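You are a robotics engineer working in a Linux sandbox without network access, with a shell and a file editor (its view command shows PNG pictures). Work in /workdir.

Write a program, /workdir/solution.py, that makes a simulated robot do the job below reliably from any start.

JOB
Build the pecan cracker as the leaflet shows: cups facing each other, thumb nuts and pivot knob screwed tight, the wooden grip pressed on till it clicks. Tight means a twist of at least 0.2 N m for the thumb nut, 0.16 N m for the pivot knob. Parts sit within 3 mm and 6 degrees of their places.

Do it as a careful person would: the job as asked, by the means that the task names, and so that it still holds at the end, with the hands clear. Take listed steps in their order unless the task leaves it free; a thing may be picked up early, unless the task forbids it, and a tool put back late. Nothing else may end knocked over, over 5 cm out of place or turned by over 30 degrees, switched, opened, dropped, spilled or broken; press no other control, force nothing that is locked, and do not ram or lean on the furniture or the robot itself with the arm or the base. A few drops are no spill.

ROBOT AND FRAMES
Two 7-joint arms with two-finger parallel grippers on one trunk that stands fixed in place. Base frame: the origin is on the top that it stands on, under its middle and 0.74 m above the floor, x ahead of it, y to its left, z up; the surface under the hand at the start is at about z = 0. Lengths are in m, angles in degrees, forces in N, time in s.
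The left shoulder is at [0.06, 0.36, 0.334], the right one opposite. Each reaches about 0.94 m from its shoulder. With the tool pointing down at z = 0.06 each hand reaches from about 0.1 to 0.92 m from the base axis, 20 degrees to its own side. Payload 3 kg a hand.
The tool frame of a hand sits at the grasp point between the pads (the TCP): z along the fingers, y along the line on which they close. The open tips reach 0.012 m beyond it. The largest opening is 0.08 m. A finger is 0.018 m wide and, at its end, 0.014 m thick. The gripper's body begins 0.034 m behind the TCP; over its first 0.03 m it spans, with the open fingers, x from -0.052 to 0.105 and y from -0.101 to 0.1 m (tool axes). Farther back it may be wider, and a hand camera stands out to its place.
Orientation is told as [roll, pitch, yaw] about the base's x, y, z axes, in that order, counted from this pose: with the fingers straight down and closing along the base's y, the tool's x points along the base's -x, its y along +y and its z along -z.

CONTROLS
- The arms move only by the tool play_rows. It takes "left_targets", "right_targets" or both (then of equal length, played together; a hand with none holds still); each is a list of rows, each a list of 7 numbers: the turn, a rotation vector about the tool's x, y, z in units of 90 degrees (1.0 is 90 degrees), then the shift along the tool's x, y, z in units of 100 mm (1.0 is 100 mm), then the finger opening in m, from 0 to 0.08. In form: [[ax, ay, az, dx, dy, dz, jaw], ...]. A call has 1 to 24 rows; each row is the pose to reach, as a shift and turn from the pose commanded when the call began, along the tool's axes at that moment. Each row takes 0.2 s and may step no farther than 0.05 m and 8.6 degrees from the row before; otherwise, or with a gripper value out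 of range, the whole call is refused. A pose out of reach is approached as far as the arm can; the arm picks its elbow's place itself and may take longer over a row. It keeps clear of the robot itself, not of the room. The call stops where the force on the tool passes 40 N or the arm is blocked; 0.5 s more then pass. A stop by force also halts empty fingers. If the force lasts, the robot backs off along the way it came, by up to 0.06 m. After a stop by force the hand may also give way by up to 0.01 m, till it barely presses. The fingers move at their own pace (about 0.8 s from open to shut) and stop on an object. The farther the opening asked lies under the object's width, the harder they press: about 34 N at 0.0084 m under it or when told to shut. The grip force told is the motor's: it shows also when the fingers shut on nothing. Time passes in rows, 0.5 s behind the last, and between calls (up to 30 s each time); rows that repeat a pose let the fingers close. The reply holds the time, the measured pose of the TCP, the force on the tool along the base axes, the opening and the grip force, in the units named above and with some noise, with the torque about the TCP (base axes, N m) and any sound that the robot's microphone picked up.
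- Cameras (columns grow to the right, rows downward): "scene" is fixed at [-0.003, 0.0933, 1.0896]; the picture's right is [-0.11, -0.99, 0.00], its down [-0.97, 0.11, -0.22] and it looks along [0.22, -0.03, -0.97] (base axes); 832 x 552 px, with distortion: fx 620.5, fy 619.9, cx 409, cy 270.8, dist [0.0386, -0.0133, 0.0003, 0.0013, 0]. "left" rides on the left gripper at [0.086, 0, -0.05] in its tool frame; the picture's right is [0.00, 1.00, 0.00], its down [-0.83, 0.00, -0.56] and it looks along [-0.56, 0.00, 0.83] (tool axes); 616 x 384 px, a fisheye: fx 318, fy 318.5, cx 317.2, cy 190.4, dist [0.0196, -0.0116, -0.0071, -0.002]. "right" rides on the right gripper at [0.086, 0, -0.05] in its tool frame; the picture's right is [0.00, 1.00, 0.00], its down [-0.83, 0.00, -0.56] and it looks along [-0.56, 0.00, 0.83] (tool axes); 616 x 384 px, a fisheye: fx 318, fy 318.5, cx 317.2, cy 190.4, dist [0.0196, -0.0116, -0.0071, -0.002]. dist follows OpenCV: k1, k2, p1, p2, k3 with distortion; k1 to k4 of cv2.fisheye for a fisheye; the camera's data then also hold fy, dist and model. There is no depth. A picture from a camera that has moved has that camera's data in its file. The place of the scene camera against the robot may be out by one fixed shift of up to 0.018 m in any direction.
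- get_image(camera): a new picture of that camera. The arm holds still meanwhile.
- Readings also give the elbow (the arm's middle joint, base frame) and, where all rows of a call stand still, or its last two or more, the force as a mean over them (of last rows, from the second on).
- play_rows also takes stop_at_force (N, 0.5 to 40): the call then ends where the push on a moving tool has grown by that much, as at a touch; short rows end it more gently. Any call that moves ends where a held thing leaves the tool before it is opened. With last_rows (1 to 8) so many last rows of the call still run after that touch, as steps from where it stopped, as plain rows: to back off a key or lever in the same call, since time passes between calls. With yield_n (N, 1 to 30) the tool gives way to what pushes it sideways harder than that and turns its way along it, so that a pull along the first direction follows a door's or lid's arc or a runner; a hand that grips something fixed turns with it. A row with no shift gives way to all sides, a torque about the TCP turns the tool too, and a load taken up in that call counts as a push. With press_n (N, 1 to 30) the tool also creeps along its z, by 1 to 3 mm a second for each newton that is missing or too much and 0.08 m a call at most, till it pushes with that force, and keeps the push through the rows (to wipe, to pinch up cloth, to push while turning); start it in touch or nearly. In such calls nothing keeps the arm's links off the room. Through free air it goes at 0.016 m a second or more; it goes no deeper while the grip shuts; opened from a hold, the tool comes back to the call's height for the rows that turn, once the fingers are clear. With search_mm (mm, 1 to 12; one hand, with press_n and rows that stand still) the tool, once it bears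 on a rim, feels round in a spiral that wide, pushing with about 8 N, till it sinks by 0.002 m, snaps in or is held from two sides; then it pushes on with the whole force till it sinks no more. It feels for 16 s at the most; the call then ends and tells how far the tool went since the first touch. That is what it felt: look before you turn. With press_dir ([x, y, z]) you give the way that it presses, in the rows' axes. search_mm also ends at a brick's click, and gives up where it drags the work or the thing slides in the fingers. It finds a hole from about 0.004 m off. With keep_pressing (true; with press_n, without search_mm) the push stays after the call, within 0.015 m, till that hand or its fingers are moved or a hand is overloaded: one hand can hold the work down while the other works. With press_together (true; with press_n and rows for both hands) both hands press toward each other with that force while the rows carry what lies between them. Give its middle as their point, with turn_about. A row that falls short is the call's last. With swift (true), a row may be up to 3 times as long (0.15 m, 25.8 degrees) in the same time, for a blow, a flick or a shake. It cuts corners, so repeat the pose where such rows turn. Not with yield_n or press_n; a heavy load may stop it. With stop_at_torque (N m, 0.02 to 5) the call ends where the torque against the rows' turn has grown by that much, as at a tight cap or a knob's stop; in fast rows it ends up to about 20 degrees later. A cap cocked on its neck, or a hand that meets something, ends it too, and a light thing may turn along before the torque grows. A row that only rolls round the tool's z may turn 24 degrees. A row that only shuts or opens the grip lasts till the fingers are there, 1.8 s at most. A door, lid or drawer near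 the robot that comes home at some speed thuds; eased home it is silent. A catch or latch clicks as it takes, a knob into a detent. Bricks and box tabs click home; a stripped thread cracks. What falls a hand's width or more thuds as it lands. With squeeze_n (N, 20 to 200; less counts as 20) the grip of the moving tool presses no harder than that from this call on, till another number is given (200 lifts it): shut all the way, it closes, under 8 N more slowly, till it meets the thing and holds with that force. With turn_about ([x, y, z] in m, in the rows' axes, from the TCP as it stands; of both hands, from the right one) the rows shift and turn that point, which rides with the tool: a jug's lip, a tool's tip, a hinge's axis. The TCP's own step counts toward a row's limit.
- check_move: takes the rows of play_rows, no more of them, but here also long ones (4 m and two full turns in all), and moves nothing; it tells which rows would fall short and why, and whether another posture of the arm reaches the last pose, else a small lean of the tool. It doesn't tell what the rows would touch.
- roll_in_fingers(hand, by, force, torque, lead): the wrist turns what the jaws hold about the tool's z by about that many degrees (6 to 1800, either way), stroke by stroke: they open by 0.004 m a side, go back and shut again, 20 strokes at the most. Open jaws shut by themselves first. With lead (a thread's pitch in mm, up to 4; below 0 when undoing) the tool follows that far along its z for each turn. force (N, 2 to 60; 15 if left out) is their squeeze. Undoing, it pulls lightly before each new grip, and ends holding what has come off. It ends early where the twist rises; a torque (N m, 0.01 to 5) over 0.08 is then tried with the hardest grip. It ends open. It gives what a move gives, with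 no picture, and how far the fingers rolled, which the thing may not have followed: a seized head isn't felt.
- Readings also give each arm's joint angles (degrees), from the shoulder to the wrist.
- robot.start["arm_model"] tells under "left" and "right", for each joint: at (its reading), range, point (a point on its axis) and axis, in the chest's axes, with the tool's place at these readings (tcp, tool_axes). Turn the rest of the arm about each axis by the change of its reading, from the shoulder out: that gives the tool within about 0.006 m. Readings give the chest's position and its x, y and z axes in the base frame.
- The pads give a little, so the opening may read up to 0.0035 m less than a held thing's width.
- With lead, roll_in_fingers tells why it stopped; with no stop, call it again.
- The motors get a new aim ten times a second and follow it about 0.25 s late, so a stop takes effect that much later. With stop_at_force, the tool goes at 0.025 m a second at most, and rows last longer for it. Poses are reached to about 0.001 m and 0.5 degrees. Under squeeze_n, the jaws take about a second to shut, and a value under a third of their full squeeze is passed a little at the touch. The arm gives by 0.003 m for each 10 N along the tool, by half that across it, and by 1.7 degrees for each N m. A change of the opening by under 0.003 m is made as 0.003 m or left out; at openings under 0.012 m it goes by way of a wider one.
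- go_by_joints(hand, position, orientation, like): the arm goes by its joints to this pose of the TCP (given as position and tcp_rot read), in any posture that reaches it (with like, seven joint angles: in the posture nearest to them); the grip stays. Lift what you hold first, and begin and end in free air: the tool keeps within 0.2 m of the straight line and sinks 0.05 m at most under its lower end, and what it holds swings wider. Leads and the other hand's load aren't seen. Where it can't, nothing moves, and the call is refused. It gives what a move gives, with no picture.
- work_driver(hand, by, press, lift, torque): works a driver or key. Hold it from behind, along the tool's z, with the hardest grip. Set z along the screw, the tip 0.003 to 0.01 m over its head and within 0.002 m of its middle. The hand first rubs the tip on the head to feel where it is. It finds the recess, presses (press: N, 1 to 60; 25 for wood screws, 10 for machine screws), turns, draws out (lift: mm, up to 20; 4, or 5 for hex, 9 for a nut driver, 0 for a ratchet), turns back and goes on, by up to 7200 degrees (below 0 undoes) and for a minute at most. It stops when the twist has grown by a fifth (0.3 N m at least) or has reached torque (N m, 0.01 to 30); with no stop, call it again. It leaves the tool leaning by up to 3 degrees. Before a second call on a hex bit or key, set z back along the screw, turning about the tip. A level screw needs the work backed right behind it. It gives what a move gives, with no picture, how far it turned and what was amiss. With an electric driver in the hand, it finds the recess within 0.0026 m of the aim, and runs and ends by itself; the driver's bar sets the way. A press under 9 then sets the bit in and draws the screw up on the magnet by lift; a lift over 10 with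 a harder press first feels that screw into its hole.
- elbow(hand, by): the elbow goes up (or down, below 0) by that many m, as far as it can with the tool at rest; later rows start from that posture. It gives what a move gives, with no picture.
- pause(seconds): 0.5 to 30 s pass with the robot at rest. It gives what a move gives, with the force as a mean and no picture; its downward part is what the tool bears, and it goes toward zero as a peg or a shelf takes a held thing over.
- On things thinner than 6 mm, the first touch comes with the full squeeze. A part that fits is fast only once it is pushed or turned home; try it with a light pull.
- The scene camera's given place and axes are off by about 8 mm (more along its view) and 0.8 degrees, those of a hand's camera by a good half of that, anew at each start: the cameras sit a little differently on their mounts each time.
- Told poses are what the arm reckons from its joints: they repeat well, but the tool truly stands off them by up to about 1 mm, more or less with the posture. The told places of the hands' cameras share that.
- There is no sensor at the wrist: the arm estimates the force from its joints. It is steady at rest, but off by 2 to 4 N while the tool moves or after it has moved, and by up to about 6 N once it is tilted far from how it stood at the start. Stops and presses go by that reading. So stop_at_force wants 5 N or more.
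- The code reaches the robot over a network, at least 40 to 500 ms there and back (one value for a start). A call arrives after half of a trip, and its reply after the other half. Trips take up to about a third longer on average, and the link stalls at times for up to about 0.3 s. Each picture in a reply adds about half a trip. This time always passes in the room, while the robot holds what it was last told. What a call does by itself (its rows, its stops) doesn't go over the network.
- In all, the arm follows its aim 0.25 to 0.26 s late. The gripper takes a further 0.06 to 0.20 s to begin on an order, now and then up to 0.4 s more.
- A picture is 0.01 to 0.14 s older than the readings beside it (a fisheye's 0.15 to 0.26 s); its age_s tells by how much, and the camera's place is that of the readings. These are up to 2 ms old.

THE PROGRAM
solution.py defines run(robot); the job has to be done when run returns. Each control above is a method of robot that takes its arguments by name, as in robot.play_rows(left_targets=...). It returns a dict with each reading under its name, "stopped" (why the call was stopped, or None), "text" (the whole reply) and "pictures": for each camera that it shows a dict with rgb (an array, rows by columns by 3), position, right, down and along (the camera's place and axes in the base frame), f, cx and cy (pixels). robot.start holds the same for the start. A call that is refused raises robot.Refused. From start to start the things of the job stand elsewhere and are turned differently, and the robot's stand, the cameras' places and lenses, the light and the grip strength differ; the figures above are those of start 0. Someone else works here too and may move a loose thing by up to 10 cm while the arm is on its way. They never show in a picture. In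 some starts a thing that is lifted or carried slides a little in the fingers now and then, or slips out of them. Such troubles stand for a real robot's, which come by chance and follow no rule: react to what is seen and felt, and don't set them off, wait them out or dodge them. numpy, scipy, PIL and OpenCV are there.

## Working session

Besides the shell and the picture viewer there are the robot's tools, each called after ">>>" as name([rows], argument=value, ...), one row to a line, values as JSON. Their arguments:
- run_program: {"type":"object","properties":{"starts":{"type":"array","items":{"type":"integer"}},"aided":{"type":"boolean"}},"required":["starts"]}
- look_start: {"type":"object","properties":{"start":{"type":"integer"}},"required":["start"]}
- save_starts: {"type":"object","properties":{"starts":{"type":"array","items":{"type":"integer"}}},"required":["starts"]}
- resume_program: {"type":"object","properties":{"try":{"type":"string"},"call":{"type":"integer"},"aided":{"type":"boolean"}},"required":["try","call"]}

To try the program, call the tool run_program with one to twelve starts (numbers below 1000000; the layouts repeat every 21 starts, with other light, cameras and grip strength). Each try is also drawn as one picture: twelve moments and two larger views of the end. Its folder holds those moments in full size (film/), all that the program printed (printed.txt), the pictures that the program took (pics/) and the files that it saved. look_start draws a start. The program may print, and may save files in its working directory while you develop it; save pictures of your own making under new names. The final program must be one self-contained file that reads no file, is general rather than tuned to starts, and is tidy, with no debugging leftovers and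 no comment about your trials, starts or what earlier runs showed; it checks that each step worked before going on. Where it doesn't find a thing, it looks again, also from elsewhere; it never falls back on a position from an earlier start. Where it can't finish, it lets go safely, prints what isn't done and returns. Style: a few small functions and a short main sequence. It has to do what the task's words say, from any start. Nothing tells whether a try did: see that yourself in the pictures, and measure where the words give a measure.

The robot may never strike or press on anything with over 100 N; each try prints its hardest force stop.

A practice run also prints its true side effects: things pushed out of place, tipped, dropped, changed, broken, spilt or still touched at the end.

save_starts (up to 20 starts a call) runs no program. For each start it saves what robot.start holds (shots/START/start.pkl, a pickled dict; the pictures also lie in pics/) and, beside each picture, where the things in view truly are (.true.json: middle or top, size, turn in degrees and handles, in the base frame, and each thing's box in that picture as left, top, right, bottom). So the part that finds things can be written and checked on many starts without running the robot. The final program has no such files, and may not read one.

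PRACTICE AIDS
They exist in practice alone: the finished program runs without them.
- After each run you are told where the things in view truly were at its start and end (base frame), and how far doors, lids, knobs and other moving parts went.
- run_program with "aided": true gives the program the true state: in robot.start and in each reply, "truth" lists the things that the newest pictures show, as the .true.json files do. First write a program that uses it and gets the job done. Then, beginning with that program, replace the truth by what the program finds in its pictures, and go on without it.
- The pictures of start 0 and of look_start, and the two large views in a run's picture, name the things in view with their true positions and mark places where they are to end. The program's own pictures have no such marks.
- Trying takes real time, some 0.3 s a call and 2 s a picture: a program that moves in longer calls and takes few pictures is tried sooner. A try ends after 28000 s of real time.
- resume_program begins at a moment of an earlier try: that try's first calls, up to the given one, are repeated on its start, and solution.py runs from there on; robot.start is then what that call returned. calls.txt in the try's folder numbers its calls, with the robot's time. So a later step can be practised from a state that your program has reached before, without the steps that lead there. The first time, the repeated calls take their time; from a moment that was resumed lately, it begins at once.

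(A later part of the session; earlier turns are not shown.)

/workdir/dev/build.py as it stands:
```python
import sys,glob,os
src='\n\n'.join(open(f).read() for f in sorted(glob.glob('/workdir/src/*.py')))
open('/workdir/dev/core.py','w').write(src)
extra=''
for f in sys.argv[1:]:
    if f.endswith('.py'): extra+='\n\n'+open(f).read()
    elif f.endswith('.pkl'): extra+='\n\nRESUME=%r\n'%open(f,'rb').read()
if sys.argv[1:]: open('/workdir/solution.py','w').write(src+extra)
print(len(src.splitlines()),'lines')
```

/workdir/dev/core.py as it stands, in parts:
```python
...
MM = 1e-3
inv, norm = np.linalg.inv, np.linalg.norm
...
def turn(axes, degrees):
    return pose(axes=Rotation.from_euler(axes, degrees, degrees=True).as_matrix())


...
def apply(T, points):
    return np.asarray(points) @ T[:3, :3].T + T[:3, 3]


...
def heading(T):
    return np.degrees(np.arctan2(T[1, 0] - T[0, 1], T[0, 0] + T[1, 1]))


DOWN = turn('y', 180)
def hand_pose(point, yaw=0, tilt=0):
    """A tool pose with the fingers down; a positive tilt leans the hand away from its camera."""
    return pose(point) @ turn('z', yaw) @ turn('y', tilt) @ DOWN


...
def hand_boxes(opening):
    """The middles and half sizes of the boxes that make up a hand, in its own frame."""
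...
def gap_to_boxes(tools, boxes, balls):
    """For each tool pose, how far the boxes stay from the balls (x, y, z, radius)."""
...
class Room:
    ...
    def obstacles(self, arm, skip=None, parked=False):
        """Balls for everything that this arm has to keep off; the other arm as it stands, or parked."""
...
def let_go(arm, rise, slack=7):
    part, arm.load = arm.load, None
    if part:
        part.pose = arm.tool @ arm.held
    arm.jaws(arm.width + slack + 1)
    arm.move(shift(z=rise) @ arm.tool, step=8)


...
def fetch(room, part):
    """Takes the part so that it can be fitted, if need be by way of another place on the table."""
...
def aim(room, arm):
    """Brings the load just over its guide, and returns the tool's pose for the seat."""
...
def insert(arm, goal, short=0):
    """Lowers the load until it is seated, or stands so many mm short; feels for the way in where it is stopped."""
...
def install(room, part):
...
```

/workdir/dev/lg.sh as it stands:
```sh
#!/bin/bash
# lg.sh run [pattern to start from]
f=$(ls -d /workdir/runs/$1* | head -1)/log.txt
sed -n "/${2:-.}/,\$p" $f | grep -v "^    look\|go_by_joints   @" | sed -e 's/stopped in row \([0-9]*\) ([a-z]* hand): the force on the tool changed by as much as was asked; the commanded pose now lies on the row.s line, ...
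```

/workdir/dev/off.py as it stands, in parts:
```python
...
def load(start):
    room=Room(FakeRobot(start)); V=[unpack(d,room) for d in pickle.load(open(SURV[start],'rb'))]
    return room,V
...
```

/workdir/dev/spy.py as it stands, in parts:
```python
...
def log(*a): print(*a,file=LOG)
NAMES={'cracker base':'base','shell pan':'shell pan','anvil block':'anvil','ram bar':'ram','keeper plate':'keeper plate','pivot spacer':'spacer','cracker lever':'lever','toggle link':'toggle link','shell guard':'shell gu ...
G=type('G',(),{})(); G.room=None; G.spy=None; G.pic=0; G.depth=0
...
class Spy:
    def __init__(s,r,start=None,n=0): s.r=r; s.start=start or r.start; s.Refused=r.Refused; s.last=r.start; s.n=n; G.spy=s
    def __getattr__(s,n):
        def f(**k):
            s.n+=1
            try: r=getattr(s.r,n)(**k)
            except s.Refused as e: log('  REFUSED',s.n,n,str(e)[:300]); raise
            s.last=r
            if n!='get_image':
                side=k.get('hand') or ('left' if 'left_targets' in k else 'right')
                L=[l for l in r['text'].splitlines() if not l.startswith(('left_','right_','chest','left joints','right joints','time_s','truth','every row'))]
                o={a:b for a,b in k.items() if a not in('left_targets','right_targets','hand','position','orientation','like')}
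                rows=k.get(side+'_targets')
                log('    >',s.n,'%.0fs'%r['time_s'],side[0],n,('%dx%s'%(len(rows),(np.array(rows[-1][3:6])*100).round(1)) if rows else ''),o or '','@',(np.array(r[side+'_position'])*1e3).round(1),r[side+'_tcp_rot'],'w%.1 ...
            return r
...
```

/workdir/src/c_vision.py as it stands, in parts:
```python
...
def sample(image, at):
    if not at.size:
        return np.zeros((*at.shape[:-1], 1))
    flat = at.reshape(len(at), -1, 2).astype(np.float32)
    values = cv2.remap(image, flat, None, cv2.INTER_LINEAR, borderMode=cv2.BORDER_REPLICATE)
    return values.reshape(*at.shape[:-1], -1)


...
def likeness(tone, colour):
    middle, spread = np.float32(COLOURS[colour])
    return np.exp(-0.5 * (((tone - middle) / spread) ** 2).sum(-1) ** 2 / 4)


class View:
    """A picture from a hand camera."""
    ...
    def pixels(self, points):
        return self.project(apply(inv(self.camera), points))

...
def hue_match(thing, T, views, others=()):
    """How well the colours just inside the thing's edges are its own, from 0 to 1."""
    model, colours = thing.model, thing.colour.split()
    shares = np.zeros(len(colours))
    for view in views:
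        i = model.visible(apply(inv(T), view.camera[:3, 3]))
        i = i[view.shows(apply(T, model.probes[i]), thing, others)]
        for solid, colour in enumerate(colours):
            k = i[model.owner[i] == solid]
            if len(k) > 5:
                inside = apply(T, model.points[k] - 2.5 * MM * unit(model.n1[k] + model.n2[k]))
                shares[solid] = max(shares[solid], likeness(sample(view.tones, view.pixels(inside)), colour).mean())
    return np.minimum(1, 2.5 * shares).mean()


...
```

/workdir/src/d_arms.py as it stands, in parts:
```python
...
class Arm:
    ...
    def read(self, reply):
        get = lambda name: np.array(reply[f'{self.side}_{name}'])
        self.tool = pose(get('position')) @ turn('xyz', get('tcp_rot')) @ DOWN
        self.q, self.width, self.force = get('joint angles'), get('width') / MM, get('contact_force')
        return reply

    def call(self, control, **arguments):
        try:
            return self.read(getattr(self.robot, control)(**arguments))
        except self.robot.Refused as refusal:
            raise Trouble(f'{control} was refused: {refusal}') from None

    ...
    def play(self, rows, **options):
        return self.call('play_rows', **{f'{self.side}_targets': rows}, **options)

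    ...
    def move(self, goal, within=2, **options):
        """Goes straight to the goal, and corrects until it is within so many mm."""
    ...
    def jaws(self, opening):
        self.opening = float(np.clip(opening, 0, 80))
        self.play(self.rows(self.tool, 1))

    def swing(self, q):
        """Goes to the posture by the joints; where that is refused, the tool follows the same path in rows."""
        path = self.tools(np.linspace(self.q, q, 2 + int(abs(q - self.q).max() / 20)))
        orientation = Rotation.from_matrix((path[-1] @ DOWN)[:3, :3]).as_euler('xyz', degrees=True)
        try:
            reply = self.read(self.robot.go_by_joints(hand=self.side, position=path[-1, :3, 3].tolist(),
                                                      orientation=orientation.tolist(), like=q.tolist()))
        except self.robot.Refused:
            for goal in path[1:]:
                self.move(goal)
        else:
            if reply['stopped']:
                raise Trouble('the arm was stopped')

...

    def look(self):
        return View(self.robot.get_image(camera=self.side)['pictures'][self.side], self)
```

View /workdir/tmp/a.jpg

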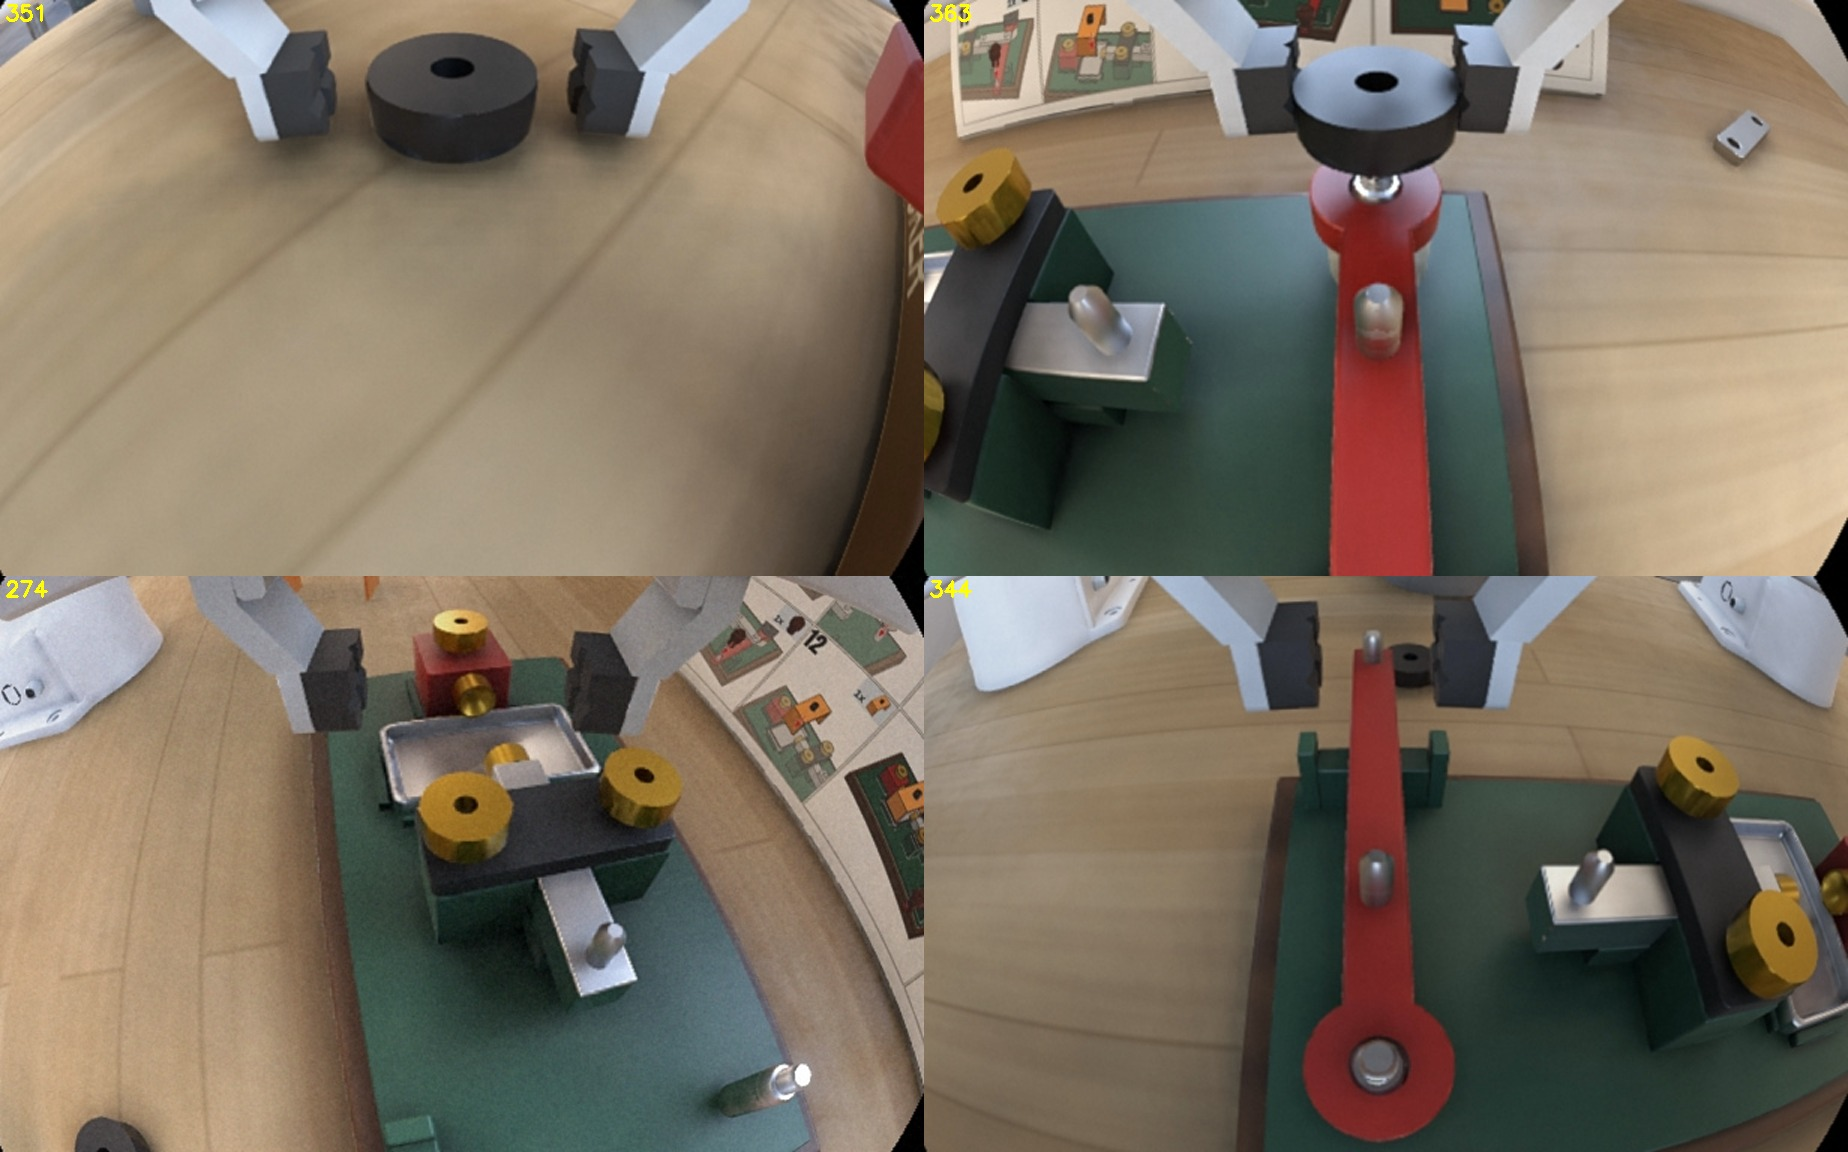

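View /workdir/runs/017_start0/film.png

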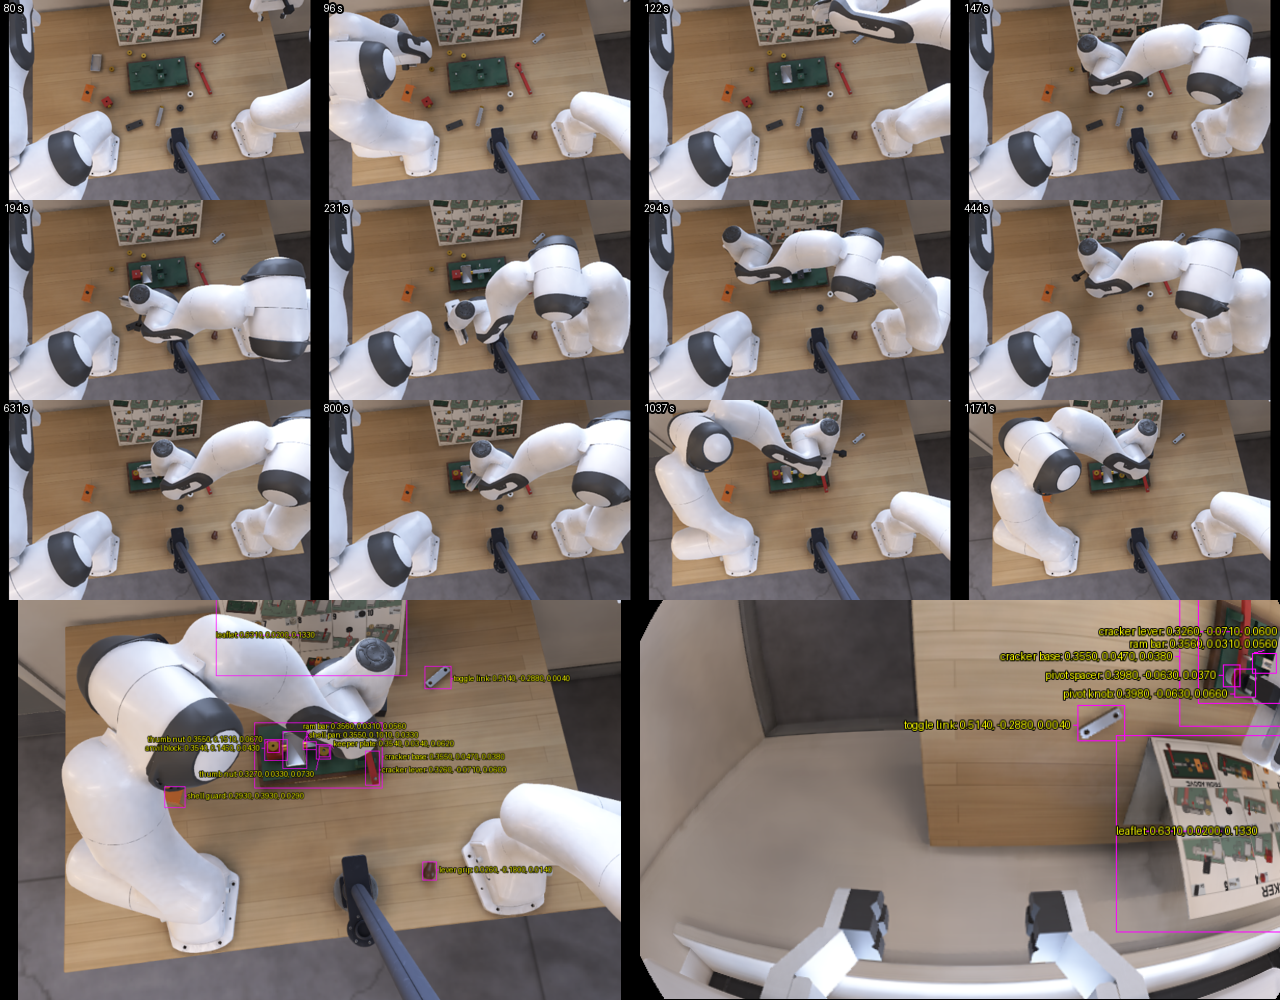

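```bash
cd /workdir && python3 - <<'EOF'
p='src/d_arms.py'; s=open(p).read()
s=s.replace("""        self.q, self.width, self.force = get('joint angles'), get('width') / MM, get('contact_force')
""","""        self.q, self.width = get('joint angles'), get('width') / MM
        self.force, self.twist = get('contact_force'), -get('wrist_torque') @ self.tool[:3, 2]
""")
s=s.replace("""    def swing(self, q):""","""    def roll(self, degrees, step=23, **options):
        \"\"\"Turns the hand about its fingers, clockwise if positive, and returns whether nothing stopped it.\"\"\"
        turns = np.linspace(0, degrees, 2 + int(abs(degrees) / step))[1:]
        return not self.play([[0, 0, a / 90, 0, 0, 0, self.opening * MM] for a in turns], **options)['stopped']

    def swing(self, q):""")
s=s.replace("""    def look(self):
        return View(self.robot.get_image(camera=self.side)['pictures'][self.side], self)""","""    def look(self):
        self.call('pause', seconds=0.5)
        return View(self.robot.get_image(camera=self.side)['pictures'][self.side], self)""")
open(p,'w').write(s)
p='src/c_vision.py'; s=open(p).read()
s=s.replace("""    shares = np.zeros(len(colours))
""","""    shares = {}
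""")
s=s.replace("""                shares[solid] = max(shares[solid], likeness(sample(view.tones, view.pixels(inside)), colour).mean())
    return np.minimum(1, 2.5 * shares).mean()""","""                share = likeness(sample(view.tones, view.pixels(inside)), colour).mean()
                shares[solid] = max(shares.get(solid, 0), min(1, 2.5 * share))
    return np.mean(list(shares.values()) or 0)""")
open(p,'w').write(s)
p='dev/spy.py'; s=open(p).read()
s=s.replace("""            if n!='get_image':
""","""            if n not in('get_image','pause') or k.get('seconds',0)>.5:
""").replace("'F',r[side+'_contact_force'],","'F',r[side+'_contact_force'],'T',r[side+'_wrist_torque'][2],")
s=s.replace("side=k.get('hand') or ('left' if 'left_targets' in k else 'right')","side=s.side=k.get('hand') or ('left' if 'left_targets' in k else 'right' if 'right_targets' in k else s.side)").replace("s.n=n; G.spy=s","s.n=n; s.side='left'; G.spy=s")
open(p,'w').write(s)
EOF
cat > dev/x4.py <<'EOF'
def MAIN(room):
    arm=[a for a in room.arms if a.load][0]; part=arm.load
    log(arm.q)
    arm.call('pause',seconds=1)
    arm.roll(min(110-arm.q[6],200),press_n=4)
    seat=room.seat(part)
    def centre(): return hand_pose(seat[:3,3]+(0,0,.015),heading(arm.tool@DOWN))
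    for k in range(14):
        arm.jaws(part.width+5)
        arm.roll(-260)
        arm.move(centre(),1)
        arm.jaws(0)
        if not arm.roll(260,stop_at_torque=.12): 
            arm.call('pause',seconds=1); v=arm.look(); log([t for t in G.spy.last['truth'] if t['name']=='thumb nut'])
            if k>4: break
    for k in range(3):
        arm.jaws(part.width+5)
        arm.roll(-60)
        arm.call('pause',seconds=1)
        arm.jaws(0)
        for j in range(4):
            arm.roll(3*(j+1),1,stop_at_torque=.3)
            arm.call('pause',seconds=1)
    arm.jaws(part.width+5); v=arm.look(); log([t for t in G.spy.last['truth'] if t['name']=='thumb nut'])
EOF
python3 dev/build.py dev/spy.py dev/x4.py runs/017_start0/v/state213.pkl
```

```text
1276 lines
```

>>> resume_program(try="017_start0", call=213, aided=true)

```text
start 0: the program ran to its end; ended at 456 s after 89 calls; force stops 0; side effects: none; picture: runs/018_start0/film.png
truly, at the start (base frame, m): cracker base middle [0.355, 0.05, 0.038], turned -90.0 degrees; shell pan middle [0.456, 0.353, 0.006], turned -99.0 degrees; anvil block middle [0.239, 0.307, 0.016], turned -154.0 degrees; ram bar middle [0.147, 0.066, 0.017], turned 159.0 degrees; keeper plate middle [0.117, 0.19, 0.004], turned 15.0 degrees; pivot spacer middle [0.235, -0.095, 0.01], turned -140.0 degrees; cracker lever middle [0.312, -0.176, 0.013], turned -76.0 degrees; toggle link middle [0.514, -0.288, 0.004], turned 125.0 degrees; shell guard middle [0.293, 0.393, 0.029], turned -109.0 degrees; thumb nut middle [0.488, 0.179, 0.007], turned 45.0 degrees; thumb nut middle [0.464, 0.11, 0.007], turned 91.0 degrees; thumb nut middle [0.411, 0.277, 0.007], turned -102.0 degrees; pivot knob middle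 [0.174, -0.038, 0.008], turned 146.0 degrees; lever grip middle [0.026, -0.18, 0.014], turned -23.0 degrees; leaflet middle [0.631, 0.02, 0.133], turned -90.0 degrees
truly, at the end (base frame, m): cracker base middle [0.351, 0.003, 0.038], turned -90.0 degrees; shell pan middle [0.352, 0.058, 0.033], turned -90.0 degrees; anvil block middle [0.351, 0.102, 0.046], turned -96.0 degrees; ram bar middle [0.351, -0.012, 0.056], turned -90.0 degrees; keeper plate middle [0.115, 0.19, 0.004], turned 15.0 degrees; pivot spacer middle [0.235, -0.095, 0.01], turned -140.0 degrees; cracker lever middle [0.312, -0.178, 0.013], turned -78.0 degrees; toggle link middle [0.514, -0.288, 0.004], turned 125.0 degrees; shell guard middle [0.293, 0.393, 0.029], turned -109.0 degrees; thumb nut middle [0.488, 0.179, 0.007], turned 45.0 degrees; thumb nut middle [0.464, 0.11, 0.007], turned 91.0 degrees; thumb nut middle [0.393, 0.239, 0.007], turned -127.0 degrees; pivot knob middle [0.174, -0.038, 0.008], turned 146.0 degrees; lever grip middle [0.026, -0.18, 0.014], turned -23.0 degrees; leaflet middle [0.631, 0.02, 0.133], turned -90.0 degrees
```

```bash
cd /workdir && W=330 dev/lg.sh 018 | sed -e 's/\[0\. 0\. 0\.\]//'
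```

```text
[ 59.7 29.6 0.5 118.4 -0.5 31.5 45.7]
 > 214 323s l pause {'seconds': 1} @ [420.3 499.8 420. ] [0.0, -0.2, 0.0] w56.8 F [-0.7, 2.1, -1.3] T -0.07 
 > 215 326s r 6x[0 0 0] {'press_n': 4} @ [391. 234.8 48.1] [-0.3, 0.5, -48.6] w0.0 F [-3.4, 1.4, 0.5] T -0.25 
 > 216 327s r 1x[ 0. -0. 0.] @ [390.9 234.7 47.7] [-0.3, 0.5, -48.4] w31.0 F [-3.1, 1.2, 0.1] T -0.08 
 > 217 330s r 12x[0 0 0] @ [391.2 234.1 47.5] [-0.2, -0.1, -148.2] w31.0 F [-3.3, -0.7, 1.6] T 0.0 
 > 218 331s r 5x[-75.1 48.2 -27. ] @ [352.9 153.9 75.8] [-0.5, 0.3, -148.3] w31.0 F [-2.5, 1.1, 2.4] T -0.09 
 > 219 332s r 1x[-0.2 0.3 1.3] @ [353. 153.9 75.4] [0.3, -0.3, -148.3] w31.0 F [-4.2, 0.4, 8.9] T -0.17 
 > 220 333s r 1x[-0.3 0.2 0.9] @ [352.9 153.8 75.5] [0.1, 0.0, -148.3] w31.0 F [-4.1, -0.1, 9.3] T -0.15 
 > 221 334s r 1x[-0.2 0.2 1. ] @ [352.9 153.7 75.5] [0.1, 0.0, -148.3] w30.7 F [-3.9, 1.7, 10.5] T -0.14 
 > 222 335s r 1x @ [353.3 153.1 74.7] [0.3, 0.0, -147.8] w0.0 F [-0.6, -0.2, 11.5] T -0.12 
 > 223 336s r 12x[0 0 0] {'stop_at_torque': 0.12} @ [355.4 152.1 75.6] [0.1, 0.0, 174.2] w0.0 F [-2.2, -1.3, 3.4] T -0.12 stopped in row 3 (right hand): the torque grew by the amount asked; the commanded pose is now the measured one
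 > 224 338s r pause {'seconds': 1} @ [355.4 152.3 75.6] [0.1, -0.1, 174.1] w0.0 F [-2.3, -1.7, 2.5] T -0.14 
[{'name': 'thumb nut', 'centre': [0.488, 0.179, 0.007], 'size': [0.026, 0.026, 0.014], 'yaw': 45.0, 'tilt': 0, 'foot_top_z': [0.0, 0.014]}, {'name': 'thumb nut', 'centre': [0.464, 0.11, 0.007], 'size': [0.026, 0.026, 0.014], 'yaw': 91.0, 'tilt': 0, 'foot_top_z': [0.0, 0.014]}, {'name': 'thumb nut', 'centre': [0.393, 0.239, 0.007
 > 227 340s r 1x @ [355.4 152.4 75.7] [0.1, 0.0, 174.6] w31.0 F [-1.9, 1.1, 2.1] T -0.25 
 > 228 343s r 12x[0 0 0] @ [355.7 152.5 76.2] [0.1, -0.1, -47.8] w31.0 F [-2.2, 0.4, 2.3] T -0.15 right hand out of reach, approached as far as the arm can: row 7 (row 7: joint 7 at its end (1 is at the shoulder); short by 0.0 m and 14.0 degrees)
 > 229 344s r 1x[ 2.7 -1.4 1.7] @ [353. 153.6 75.8] [0.1, -0.2, -47.8] w31.0 F [0.1, -0.4, 7.0] T -0.14 
 > 230 345s r 1x[ 0.1 -0.1 1.3] @ [352.8 153.9 75.6] [-0.4, 0.0, -47.7] w31.0 F [-0.9, -1.8, 9.0] T -0.13 
 > 231 346s r 1x[-0.3 -0.2 1.1] @ [352.6 153.8 75.7] [0.0, 0.1, -47.6] w30.7 F [-1.6, 0.4, 10.6] T -0.06 
 > 232 346s r 1x[-0.4 0. 1.2] @ [352.8 153.9 75.6] [-0.1, 0.0, -48.0] w31.0 F [-2.2, 1.0, 12.3] T -0.21 
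 > 233 348s r 1x[-0. 0. 0.] @ [350.6 152.6 75.1] [-0.2, 0.2, -47.9] w0.0 F [-6.5, -5.0, 15.9] T -0.08 
 > 234 350s r 12x[0 0 0] {'stop_at_torque': 0.12} @ [357.6 151.5 69.4] [0.2, 0.5, -162.3] w0.0 F [-0.8, 2.4, 2.1] T -0.14 stopped in row 7 (right hand): the torque grew by the amount asked; the commanded pose is now the measured one
 > 235 351s r pause {'seconds': 1} @ [357.6 151.3 69.4] [0.1, 0.5, -162.5] w0.0 F [-0.9, 2.1, 2.0] T -0.14 
[{'name': 'thumb nut', 'centre': [0.488, 0.179, 0.007], 'size': [0.026, 0.026, 0.014], 'yaw': 45.0, 'tilt': 0, 'foot_top_z': [0.0, 0.014]}, {'name': 'thumb nut', 'centre': [0.464, 0.11, 0.007], 'size': [0.026, 0.026, 0.014], 'yaw': 91.0, 'tilt': 0, 'foot_top_z': [0.0, 0.014]}, {'name': 'thumb nut', 'centre': [0.393, 0.239, 0.007
 > 238 354s r 1x[-0. 0. 0.] @ [356.9 151.2 69.3] [0.1, 0.5, -162.5] w31.0 F [-1.9, 0.7, 0.2] T -0.08 
 > 239 356s r 12x[0 0 0] @ [353.5 156.3 71.4] [0.3, 0.4, -47.7] w30.2 F [-7.8, 14.2, 1.9] T -0.64 right hand out of reach, approached as far as the arm can: row 6 (row 6: joint 7 at its end (1 is at the shoulder); short by 0.0 m and 15.0 degrees)
 > 240 356s r 1x[-1.6 -2.3 -3.1] @ [353.6 153.6 72.6] [0.5, 0.1, -47.9] w29.6 F [-7.1, 18.0, -3.2] T -0.56 
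 > 241 357s r 1x[ 0.5 -0.6 -1.9] @ [351.9 152.7 73.4] [-0.2, -0.2, -48.0] w30.2 F [-7.7, 15.6, -3.2] T -0.53 
 > 242 358s r 1x[-0. 1.3 -1.1] @ [351.7 152.5 73.5] [-0.2, -0.2, -48.0] w30.2 F [-8.6, 15.2, -3.5] T -0.5 
 > 243 359s r 1x[-0. 1.6 -1. ] @ [353. 152.9 74. ] [0.1, -0.2, -47.7] w30.2 F [-7.7, 14.5, -3.5] T -0.54 
 > 244 360s r 1x[-0. 0. 0.] @ [355.5 148.6 74.9] [-0.3, -0.5, -47.7] w0.0 F [-2.3, 1.5, 1.5] T -0.12 
 > 245 363s r 12x[0 0 0] {'stop_at_torque': 0.12} @ [355. 148.8 74.6] [-0.8, 0.3, 52.0] w0.0 F [-2.9, -0.8, 1.9] T -0.13 
 > 246 365s r 1x[ 0. -0. 0.] @ [355.7 148.9 74.8] [-0.8, 0.2, 52.2] w31.0 F [-2.5, -0.6, 0.8] T -0.05 
 > 247 368s r 12x[0 0 0] @ [356.7 148.5 75.4] [-0.2, -0.6, -47.6] w31.0 F [-2.4, -1.2, 0.6] T -0.06 
 > 248 368s r 1x[6.3 0.6 0.9] @ [352.4 153.4 74.4] [0.1, -0.3, -47.6] w31.0 F [-1.5, -1.1, 4.2] T -0.07 
 > 249 370s r 1x @ [352.1 153.4 74.3] [-0.2, 0.1, -47.6] w0.0 F [-2.3, 0.0, 2.8] T -0.07 
 > 250 373s r 12x[0 0 0] {'stop_at_torque': 0.12} @ [352.1 153.9 73.8] [-0.2, 0.1, 52.1] w0.0 F [-1.5, 0.7, 0.9] T -0.26 
 > 251 374s r 1x[ 0. -0. 0.] @ [352.1 153.9 73.8] [-0.3, 0.1, 52.2] w31.0 F [-1.5, 0.7, 0.8] T -0.27 
 > 252 377s r 12x[0 0 0] @ [352.1 153.5 74.3] [0.1, 0.0, -47.2] w31.0 F [-2.5, -0.7, 1.7] T -0.09 
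 > 253 378s r 1x[-0.5 0.6 -0.2] @ [352.9 153.6 74. ] [0.1, 0.0, -47.6] w31.0 F [-2.4, -1.0, 1.8] T -0.06 
 > 254 379s r 1x[-0. 0. 0.] @ [352.9 153.6 73.8] [-0.2, -0.2, -47.7] w0.0 F [-2.2, -1.1, 1.4] T -0.04 
 > 255 382s r 12x[0 0 0] {'stop_at_torque': 0.12} @ [352.7 154.1 74.1] [0.0, 0.1, 52.0] w0.0 F [-1.3, -0.4, 1.1] T -0.17 
 > 256 383s r 1x @ [352.8 154.1 74.1] [0.0, 0.1, 52.2] w31.0 F [-1.3, -0.3, 1.1] T -0.17 
 > 257 386s r 12x[0 0 0] @ [352.8 153.8 74.3] [-0.1, 0.0, -47.2] w31.0 F [-1.5, -0.2, 0.7] T -0.29 
 > 258 387s r 1x[-0.2 -0.1 -0.2] @ [352.8 153.9 74.3] [-0.1, -0.1, -47.7] w31.0 F [-1.8, -0.1, 0.8] T -0.31 
 > 259 388s r 1x[-0. 0. 0.] @ [352.8 153.9 74.3] [-0.1, -0.1, -47.7] w0.0 F [-1.7, 0.0, 0.8] T -0.3 
 > 260 389s r 12x[0 0 0] {'stop_at_torque': 0.12} @ [353.2 153.6 74.2] [-0.1, -0.2, -59.1] w0.0 F [-1.3, -0.8, -0.4] T -0.01 stopped in row 2 (right hand): the torque grew by the amount asked; the commanded pose is now the measured one
 > 261 391s r pause {'seconds': 1} @ [353. 153.8 74.1] [-0.1, -0.2, -59.3] w0.0 F [-1.4, -0.8, -0.2] T -0.01 
[{'name': 'thumb nut', 'centre': [0.488, 0.179, 0.007], 'size': [0.026, 0.026, 0.014], 'yaw': 45.0, 'tilt': 0, 'foot_top_z': [0.0, 0.014]}, {'name': 'thumb nut', 'centre': [0.464, 0.11, 0.007], 'size': [0.026, 0.026, 0.014], 'yaw': 91.0, 'tilt': 0, 'foot_top_z': [0.0, 0.014]}, {'name': 'thumb nut', 'centre': [0.393, 0.239, 0.007
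 > 264 393s r 1x[ 0. -0. 0.] @ [353. 153.8 74.1] [-0.1, -0.2, -59.3] w31.0 F [-1.5, -0.8, -0.2] T -0.01 
 > 265 394s r 3x[0 0 0] @ [353. 153.6 74. ] [-0.1, -0.1, -47.4] w31.0 F [-1.3, 1.7, 1.4] T -0.21 right hand out of reach, approached as far as the arm can: row 1 (row 1: joint 7 at its end (1 is at the shoulder); short by 0.0 m and 8.0 degrees)
 > 266 396s r pause {'seconds': 1} @ [353. 153.6 74. ] [-0.1, -0.1, -47.6] w31.0 F [-1.2, 1.7, 1.8] T -0.15 
 > 267 397s r 1x @ [353. 153.6 74. ] [-0.1, -0.1, -47.6] w0.0 F [-1.2, 1.6, 1.8] T -0.14 
 > 268 398s r 4x[0 0 0] {'stop_at_torque': 0.3} @ [352.9 153.6 74.1] [-0.1, -0.3, -50.3] w0.0 F [-1.8, -0.4, 0.3] T -0.21 
 > 269 400s r pause {'seconds': 1} @ [352.8 153.6 74.1] [-0.1, -0.3, -50.2] w0.0 F [-1.8, -0.4, 0.2] T -0.21 
 > 270 402s r 7x[0 0 0] {'stop_at_torque': 0.3} @ [352.9 153.6 74.1] [0.0, -0.3, -54.1] w0.0 F [-2.9, -0.3, -0.7] T 0.12 stopped in row 5 (right hand): the torque grew by the amount asked; the commanded pose is now the measured one
 > 271 403s r pause {'seconds': 1} @ [352.9 153.6 74.1] [0.0, -0.3, -54.1] w0.0 F [-2.9, -0.3, -0.7] T 0.12 
 > 272 406s r 10x[0 0 0] {'stop_at_torque': 0.3} @ [353. 153.8 74.1] [0.0, -0.3, -63.2] w0.0 F [-1.5, 1.0, 0.0] T -0.09 
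 > 273 407s r pause {'seconds': 1} @ [353. 153.8 74.1] [0.0, -0.3, -63.2] w0.0 F [-1.5, 0.9, 0.1] T -0.08 
 > 274 410s r 13x[0 0 0] {'stop_at_torque': 0.3} @ [352.9 153.9 73.8] [0.0, -0.2, -75.2] w0.0 F [-1.1, 0.2, -0.3] T -0.18 
 > 275 412s r pause {'seconds': 1} @ [353. 153.9 73.8] [0.0, -0.2, -75.2] w0.0 F [-1.1, 0.2, -0.3] T -0.17 
 > 276 413s r 1x[ 0. -0. 0.] @ [353. 153.9 73.8] [0.0, -0.2, -75.2] w31.0 F [-1.2, 0.2, -0.4] T -0.18 
 > 277 414s r 3x[0 0 0] @ [353. 153.7 74.4] [0.0, -0.2, -47.3] w31.0 F [-2.6, 1.6, 0.3] T -0.02 right hand out of reach, approached as far as the arm can: row 2 (row 2: joint 7 at its end (1 is at the shoulder); short by 0.0 m and 13.0 degrees)
 > 278 416s r pause {'seconds': 1} @ [353. 153.7 74.5] [0.0, -0.2, -47.5] w31.0 F [-2.6, 1.6, 0.3] T -0.02 
 > 279 417s r 1x @ [353. 153.7 74.4] [0.0, -0.2, -47.5] w0.0 F [-2.5, 1.6, 0.2] T -0.02 
 > 280 418s r 4x[0 0 0] {'stop_at_torque': 0.3} @ [353. 153.8 74.4] [0.0, -0.2, -50.4] w0.0 F [-1.0, 0.6, 1.5] T -0.25 
 > 281 420s r pause {'seconds': 1} @ [353. 153.8 74.4] [0.0, -0.2, -50.4] w0.0 F [-1.0, 0.6, 1.5] T -0.25 
 > 282 422s r 7x[0 0 0] {'stop_at_torque': 0.3} @ [353. 153.8 74.3] [0.0, -0.2, -56.3] w0.0 F [-0.6, 1.0, 1.5] T -0.16 
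 > 283 424s r pause {'seconds': 1} @ [353. 153.8 74.4] [0.0, -0.2, -56.3] w0.0 F [-0.6, 1.1, 1.4] T -0.16 
 > 284 427s r 10x[0 0 0] {'stop_at_torque': 0.3} @ [353. 154.1 74.3] [0.0, -0.2, -65.6] w0.0 F [-2.0, -0.2, 2.5] T -0.25 
 > 285 428s r pause {'seconds': 1} @ [353.1 154.1 74.3] [0.0, -0.2, -65.6] w0.0 F [-2.0, -0.2, 2.5] T -0.26 
 > 286 432s r 13x[0 0 0] {'stop_at_torque': 0.3} @ [352.8 153.4 74.1] [0.1, -0.2, -77.7] w0.0 F [-1.8, -1.4, 0.6] T -0.31 
 > 287 433s r pause {'seconds': 1} @ [352.9 153.4 74.1] [0.1, -0.2, -77.7] w0.0 F [-1.8, -1.3, 0.6] T -0.3 
 > 288 435s r 1x @ [352.9 153.4 74.1] [0.1, -0.2, -77.7] w31.0 F [-1.8, -1.3, 0.6] T -0.31 
 > 289 436s r 3x[0 0 0] @ [352.8 153.5 73.9] [0.0, -0.1, -47.6] w31.0 F [-2.2, -0.8, 1.6] T -0.08 right hand out of reach, approached as far as the arm can: row 2 (row 2: joint 7 at its end (1 is at the shoulder); short by 0.0 m and 10.0 degrees)
 > 290 437s r pause {'seconds': 1} @ [352.8 153.6 74. ] [0.0, -0.2, -47.8] w31.0 F [-2.2, -0.9, 1.6] T -0.08 
 > 291 438s r 1x[-0. 0. -0.] @ [352.8 153.6 74. ] [0.0, -0.2, -47.8] w0.0 F [-2.2, -0.9, 1.6] T -0.08 
 > 292 440s r 4x[0 0 0] {'stop_at_torque': 0.3} @ [352.9 153.6 74. ] [0.1, -0.2, -50.7] w0.0 F [-1.7, 1.0, -0.1] T -0.07 
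 > 293 441s r pause {'seconds': 1} @ [352.9 153.6 74. ] [0.1, -0.2, -50.7] w0.0 F [-1.8, 1.0, -0.1] T -0.07 
 > 294 443s r 7x[0 0 0] {'stop_at_torque': 0.3} @ [353. 153.7 73.9] [0.1, -0.2, -56.6] w0.0 F [-2.5, 1.2, 0.2] T -0.26 
 > 295 445s r pause {'seconds': 1} @ [353. 153.7 73.9] [0.1, -0.2, -56.6] w0.0 F [-2.5, 1.2, 0.3] T -0.27 
 > 296 448s r 10x[0 0 0] {'stop_at_torque': 0.3} @ [352.9 153.9 74.2] [0.1, -0.1, -65.6] w0.0 F [-2.0, -0.1, 1.3] T -0.05 
 > 297 449s r pause {'seconds': 1} @ [352.9 153.9 74.2] [0.1, -0.1, -65.6] w0.0 F [-1.9, -0.1, 1.3] T -0.05 
 > 298 452s r 13x[0 0 0] {'stop_at_torque': 0.3} @ [352.8 153.9 73.9] [0.1, -0.1, -77.6] w0.0 F [-2.5, 0.8, 1.6] T -0.17 
 > 299 454s r pause {'seconds': 1} @ [352.8 153.9 73.9] [0.0, -0.1, -77.6] w0.0 F [-2.4, 0.9, 1.6] T -0.17 
 > 300 455s r 1x @ [352.8 153.9 73.9] [0.0, -0.1, -77.6] w31.0 F [-2.4, 0.9, 1.5] T -0.16 
[{'name': 'thumb nut', 'centre': [0.488, 0.179, 0.007], 'size': [0.026, 0.026, 0.014], 'yaw': 45.0, 'tilt': 0, 'foot_top_z': [0.0, 0.014]}, {'name': 'thumb nut', 'centre': [0.464, 0.11, 0.007], 'size': [0.026, 0.026, 0.014], 'yaw': 91.0, 'tilt': 0, 'foot_top_z': [0.0, 0.014]}, {'name': 'thumb nut', 'centre': [0.393, 0.239, 0.007
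real 105 s cpu 1 s
base [352.8 49.4 0.5] [ -0.1 -0. -90. ]
shell pan [ 0. 0.5 -1.3] [ -0.5 -0.2 180. ]
anvil [ 0. -0.1 0.6] [ 0.1 0. -0. ]
ram [-0.1 0.5 -0.1] [-0.1 0.2 0.1]
keeper plate [-0.2 0.3 -0.5] [ -0. -0.1 179.7]
```

```bash
cd /workdir && paste runs/017_start0/calls.txt runs/018_start0/calls.txt | sed -n '70,84p;140,165p;205,216p'; grep -n REFUSED runs/017_start0/log.txt
```

```text
70 106.5 s play_rows	70 106.5 s play_rows
71 107.3 s play_rows	71 107.3 s play_rows
72 109.0 s play_rows	72 109.0 s play_rows
73 113.5 s play_rows	73 113.5 s play_rows
74 115.0 s play_rows	74 115.0 s play_rows
75 116.5 s play_rows	75 116.5 s play_rows
76 116.6 s get_image	76 116.6 s get_image
77 119.9 s go_by_joints	77 119.9 s go_by_joints
78 122.2 s go_by_joints	78 122.2 s go_by_joints
79 124.7 s play_rows	79 124.6 s play_rows
80 127.3 s play_rows	80 127.2 s play_rows
81 130.6 s play_rows	81 130.5 s play_rows
82 131.6 s play_rows	82 131.7 s play_rows
83 131.7 s get_image	83 131.8 s get_image
84 133.0 s play_rows	84 133.1 s play_rows
140 217.5 s play_rows	140 217.6 s play_rows
141 218.5 s play_rows	141 218.5 s play_rows
142 220.5 s play_rows	142 220.5 s play_rows
143 220.6 s get_image	143 220.6 s get_image
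144 223.6 s go_by_joints	144 223.6 s go_by_joints
145 225.1 s go_by_joints	145 225.2 s go_by_joints
146 226.3 s play_rows	146 226.2 s play_rows
147 226.4 s get_image	147 226.3 s get_image
148 227.7 s play_rows	148 227.6 s play_rows
149 231.3 s play_rows	149 231.2 s play_rows
150 231.4 s get_image	150 231.3 s get_image
151 232.3 s play_rows	151 232.2 s play_rows
152 233.1 s play_rows	152 233.0 s play_rows
153 234.3 s play_rows	153 234.2 s play_rows
154 234.4 s get_image	154 234.3 s get_image
155 235.9 s play_rows	155 235.6 s play_rows
156 239.3 s go_by_joints	156 239.1 s go_by_joints
157 239.4 s get_image	157 239.2 s get_image
158 240.5 s play_rows	158 240.3 s play_rows
159 244.9 s play_rows	159 244.3 s play_rows
160 245.9 s play_rows	160 245.5 s play_rows
161 248.3 s play_rows	161 247.9 s play_rows
162 250.1 s go_by_joints	162 249.7 s go_by_joints
163 254.3 s go_by_joints	163 254.1 s go_by_joints
164 255.3 s play_rows	164 255.1 s play_rows
165 255.4 s get_image	165 255.2 s get_image
205 314.4 s play_rows	205 313.1 s play_rows
206 315.2 s play_rows	206 313.9 s play_rows
207 315.3 s get_image	207 313.9 s get_image
208 316.4 s play_rows	208 315.0 s play_rows
209 317.2 s play_rows	209 315.8 s play_rows
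210 318.0 s play_rows	210 316.6 s play_rows
211 318.8 s play_rows	211 317.4 s play_rows
212 320.7 s play_rows	212 319.4 s play_rows
213 383.6 s roll_in_fingers	213 321.5 s roll_in_fingers
214 444.4 s roll_in_fingers	214 323.3 s pause
215 445.4 s play_rows	215 325.5 s play_rows
216 447.0 s play_rows	216 326.7 s play_rows
6:  REFUSED 79 go_by_joints it found no way there; nothing moved
```

View /workdir/runs/018_start0/film.png

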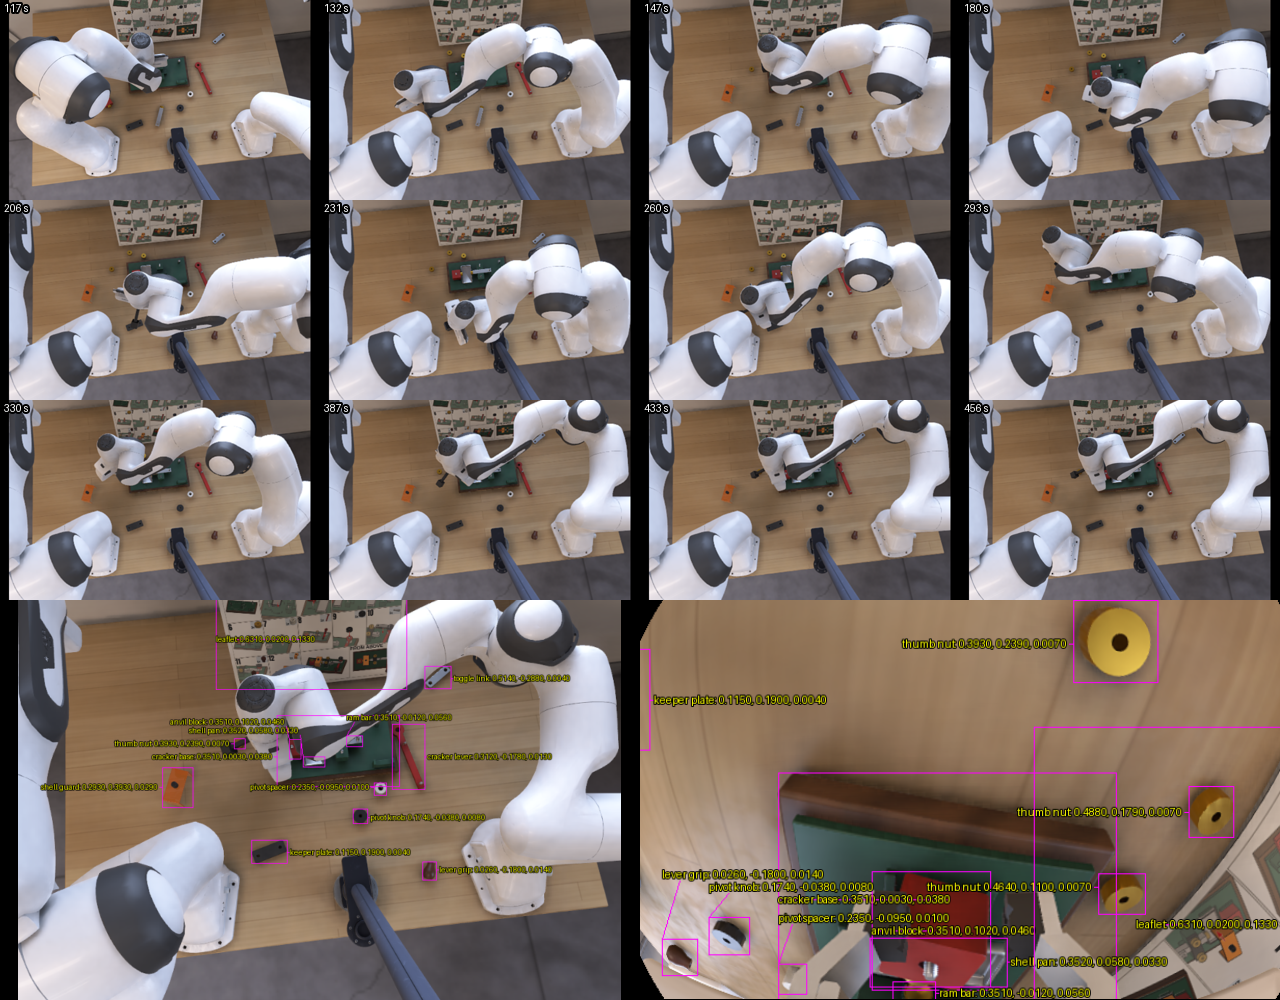

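```bash
cd /workdir && sed -i "s/except s.Refused as e: log('  REFUSED',s.n,n,str(e)\[:300\]); raise/except s.Refused as e: s.n-=1; log('  REFUSED',s.n,n,str(e)[:300]); raise/" dev/spy.py && cat > dev/x4.py <<'EOF'
def free_turn(room, arm, tool, sense):
    turns = np.arange(0, abs(arm.limits[int(sense > 0), 6] - arm.q[6]) - 8, 5)
    gaps = gap_to_boxes([tool @ turn('z', sense * a) for a in turns], hand_boxes(arm.load.width + 16), room.obstacles(arm))
    return 5 * max(0, np.cumprod(gaps > 1.5 * MM).sum() - 1)
def tr(arm,name):
    arm.look(); t=min([t for t in G.spy.last['truth'] if NAMES[t['name']]==name],key=lambda t:norm(t['centre']-arm.tool[:3,3])); b=[t for t in G.spy.last['truth'] if t['name']=='cracker base'][0]
    log('TRUE',t['centre'],t['yaw'],t['tilt'],'base',b['centre'],b['yaw'],'twist %.2f'%arm.twist)
def myscrew(room,arm,part,turns):
    upright=hand_pose(apply(room.seat(part),(0,0,.015)),heading(arm.tool@DOWN))
    back,ahead=(free_turn(room,arm,upright,s) for s in(-1,1)); span=back+ahead; log('sector',back,ahead,arm.q)
    tr(arm,part.name)
    arm.roll(ahead,press_n=4); tr(arm,part.name)
    start=upright@turn('z',-back)
    for k in range(int(turns*360/span)+1):
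        arm.jaws(part.width+5)
        arm.roll(-span)
        arm.move(start,1.2)
        arm.jaws(0)
        arm.roll(span); tr(arm,part.name)
def MAIN(room):
    P=room.parts
    install(room,P[1])
    for part,turns in((P[4],7.5),):
        arm=fetch(room,part); goal=aim(room,arm); insert(arm,goal,part.entry-2)
        myscrew(room,arm,part,turns)
        arm.jaws(part.width+5); arm.roll(-200)
        arm.call('roll_in_fingers',hand=arm.side,by=180,force=15,torque=.3,lead=1); tr(arm,part.name)
        arm.call('roll_in_fingers',hand=arm.side,by=180,force=15,torque=.2,lead=1); tr(arm,part.name)
        let_go(arm,40)
EOF
python3 dev/build.py dev/spy.py dev/x4.py runs/012_start0/v/state48.pkl
```

```text
1276 lines
```

>>> resume_program(try="012_start0", call=48, aided=true)

```text
start 0: the program ran to its end; ended at 301 s after 136 calls; force stops 0; side effects: none; picture: runs/019_start0/film.png
truly, at the start (base frame, m): cracker base middle [0.355, 0.05, 0.038], turned -90.0 degrees; shell pan middle [0.456, 0.353, 0.006], turned -99.0 degrees; anvil block middle [0.239, 0.307, 0.016], turned -154.0 degrees; ram bar middle [0.147, 0.066, 0.017], turned 159.0 degrees; keeper plate middle [0.117, 0.19, 0.004], turned 15.0 degrees; pivot spacer middle [0.235, -0.095, 0.01], turned -140.0 degrees; cracker lever middle [0.312, -0.176, 0.013], turned -76.0 degrees; toggle link middle [0.514, -0.288, 0.004], turned 125.0 degrees; shell guard middle [0.293, 0.393, 0.029], turned -109.0 degrees; thumb nut middle [0.488, 0.179, 0.007], turned 45.0 degrees; thumb nut middle [0.464, 0.11, 0.007], turned 91.0 degrees; thumb nut middle [0.411, 0.277, 0.007], turned -102.0 degrees; pivot knob middle [0.174, -0.038, 0.008], turned 146.0 degrees; lever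 grip middle [0.026, -0.18, 0.014], turned -23.0 degrees; leaflet middle [0.631, 0.02, 0.133], turned -90.0 degrees
truly, at the end (base frame, m): cracker base middle [0.355, 0.05, 0.038], turned -90.0 degrees; shell pan middle [0.456, 0.353, 0.006], turned -99.0 degrees; anvil block middle [0.355, 0.15, 0.043], turned -89.0 degrees; ram bar middle [0.147, 0.066, 0.017], turned 159.0 degrees; keeper plate middle [0.117, 0.19, 0.004], turned 15.0 degrees; pivot spacer middle [0.235, -0.095, 0.01], turned -140.0 degrees; cracker lever middle [0.312, -0.176, 0.013], turned -76.0 degrees; toggle link middle [0.514, -0.288, 0.004], turned 125.0 degrees; shell guard middle [0.293, 0.393, 0.029], turned -109.0 degrees; thumb nut middle [0.488, 0.179, 0.007], turned 45.0 degrees; thumb nut middle [0.464, 0.11, 0.007], turned 91.0 degrees; thumb nut middle [0.355, 0.154, 0.066], turned 117.0 degrees; pivot knob middle [0.174, -0.038, 0.008], turned 146.0 degrees; lever grip middle [0.026, -0.18, 0.014], turned -23.0 degrees; leaflet middle [0.631, 0.02, 0.133], turned -90.0 degrees
```

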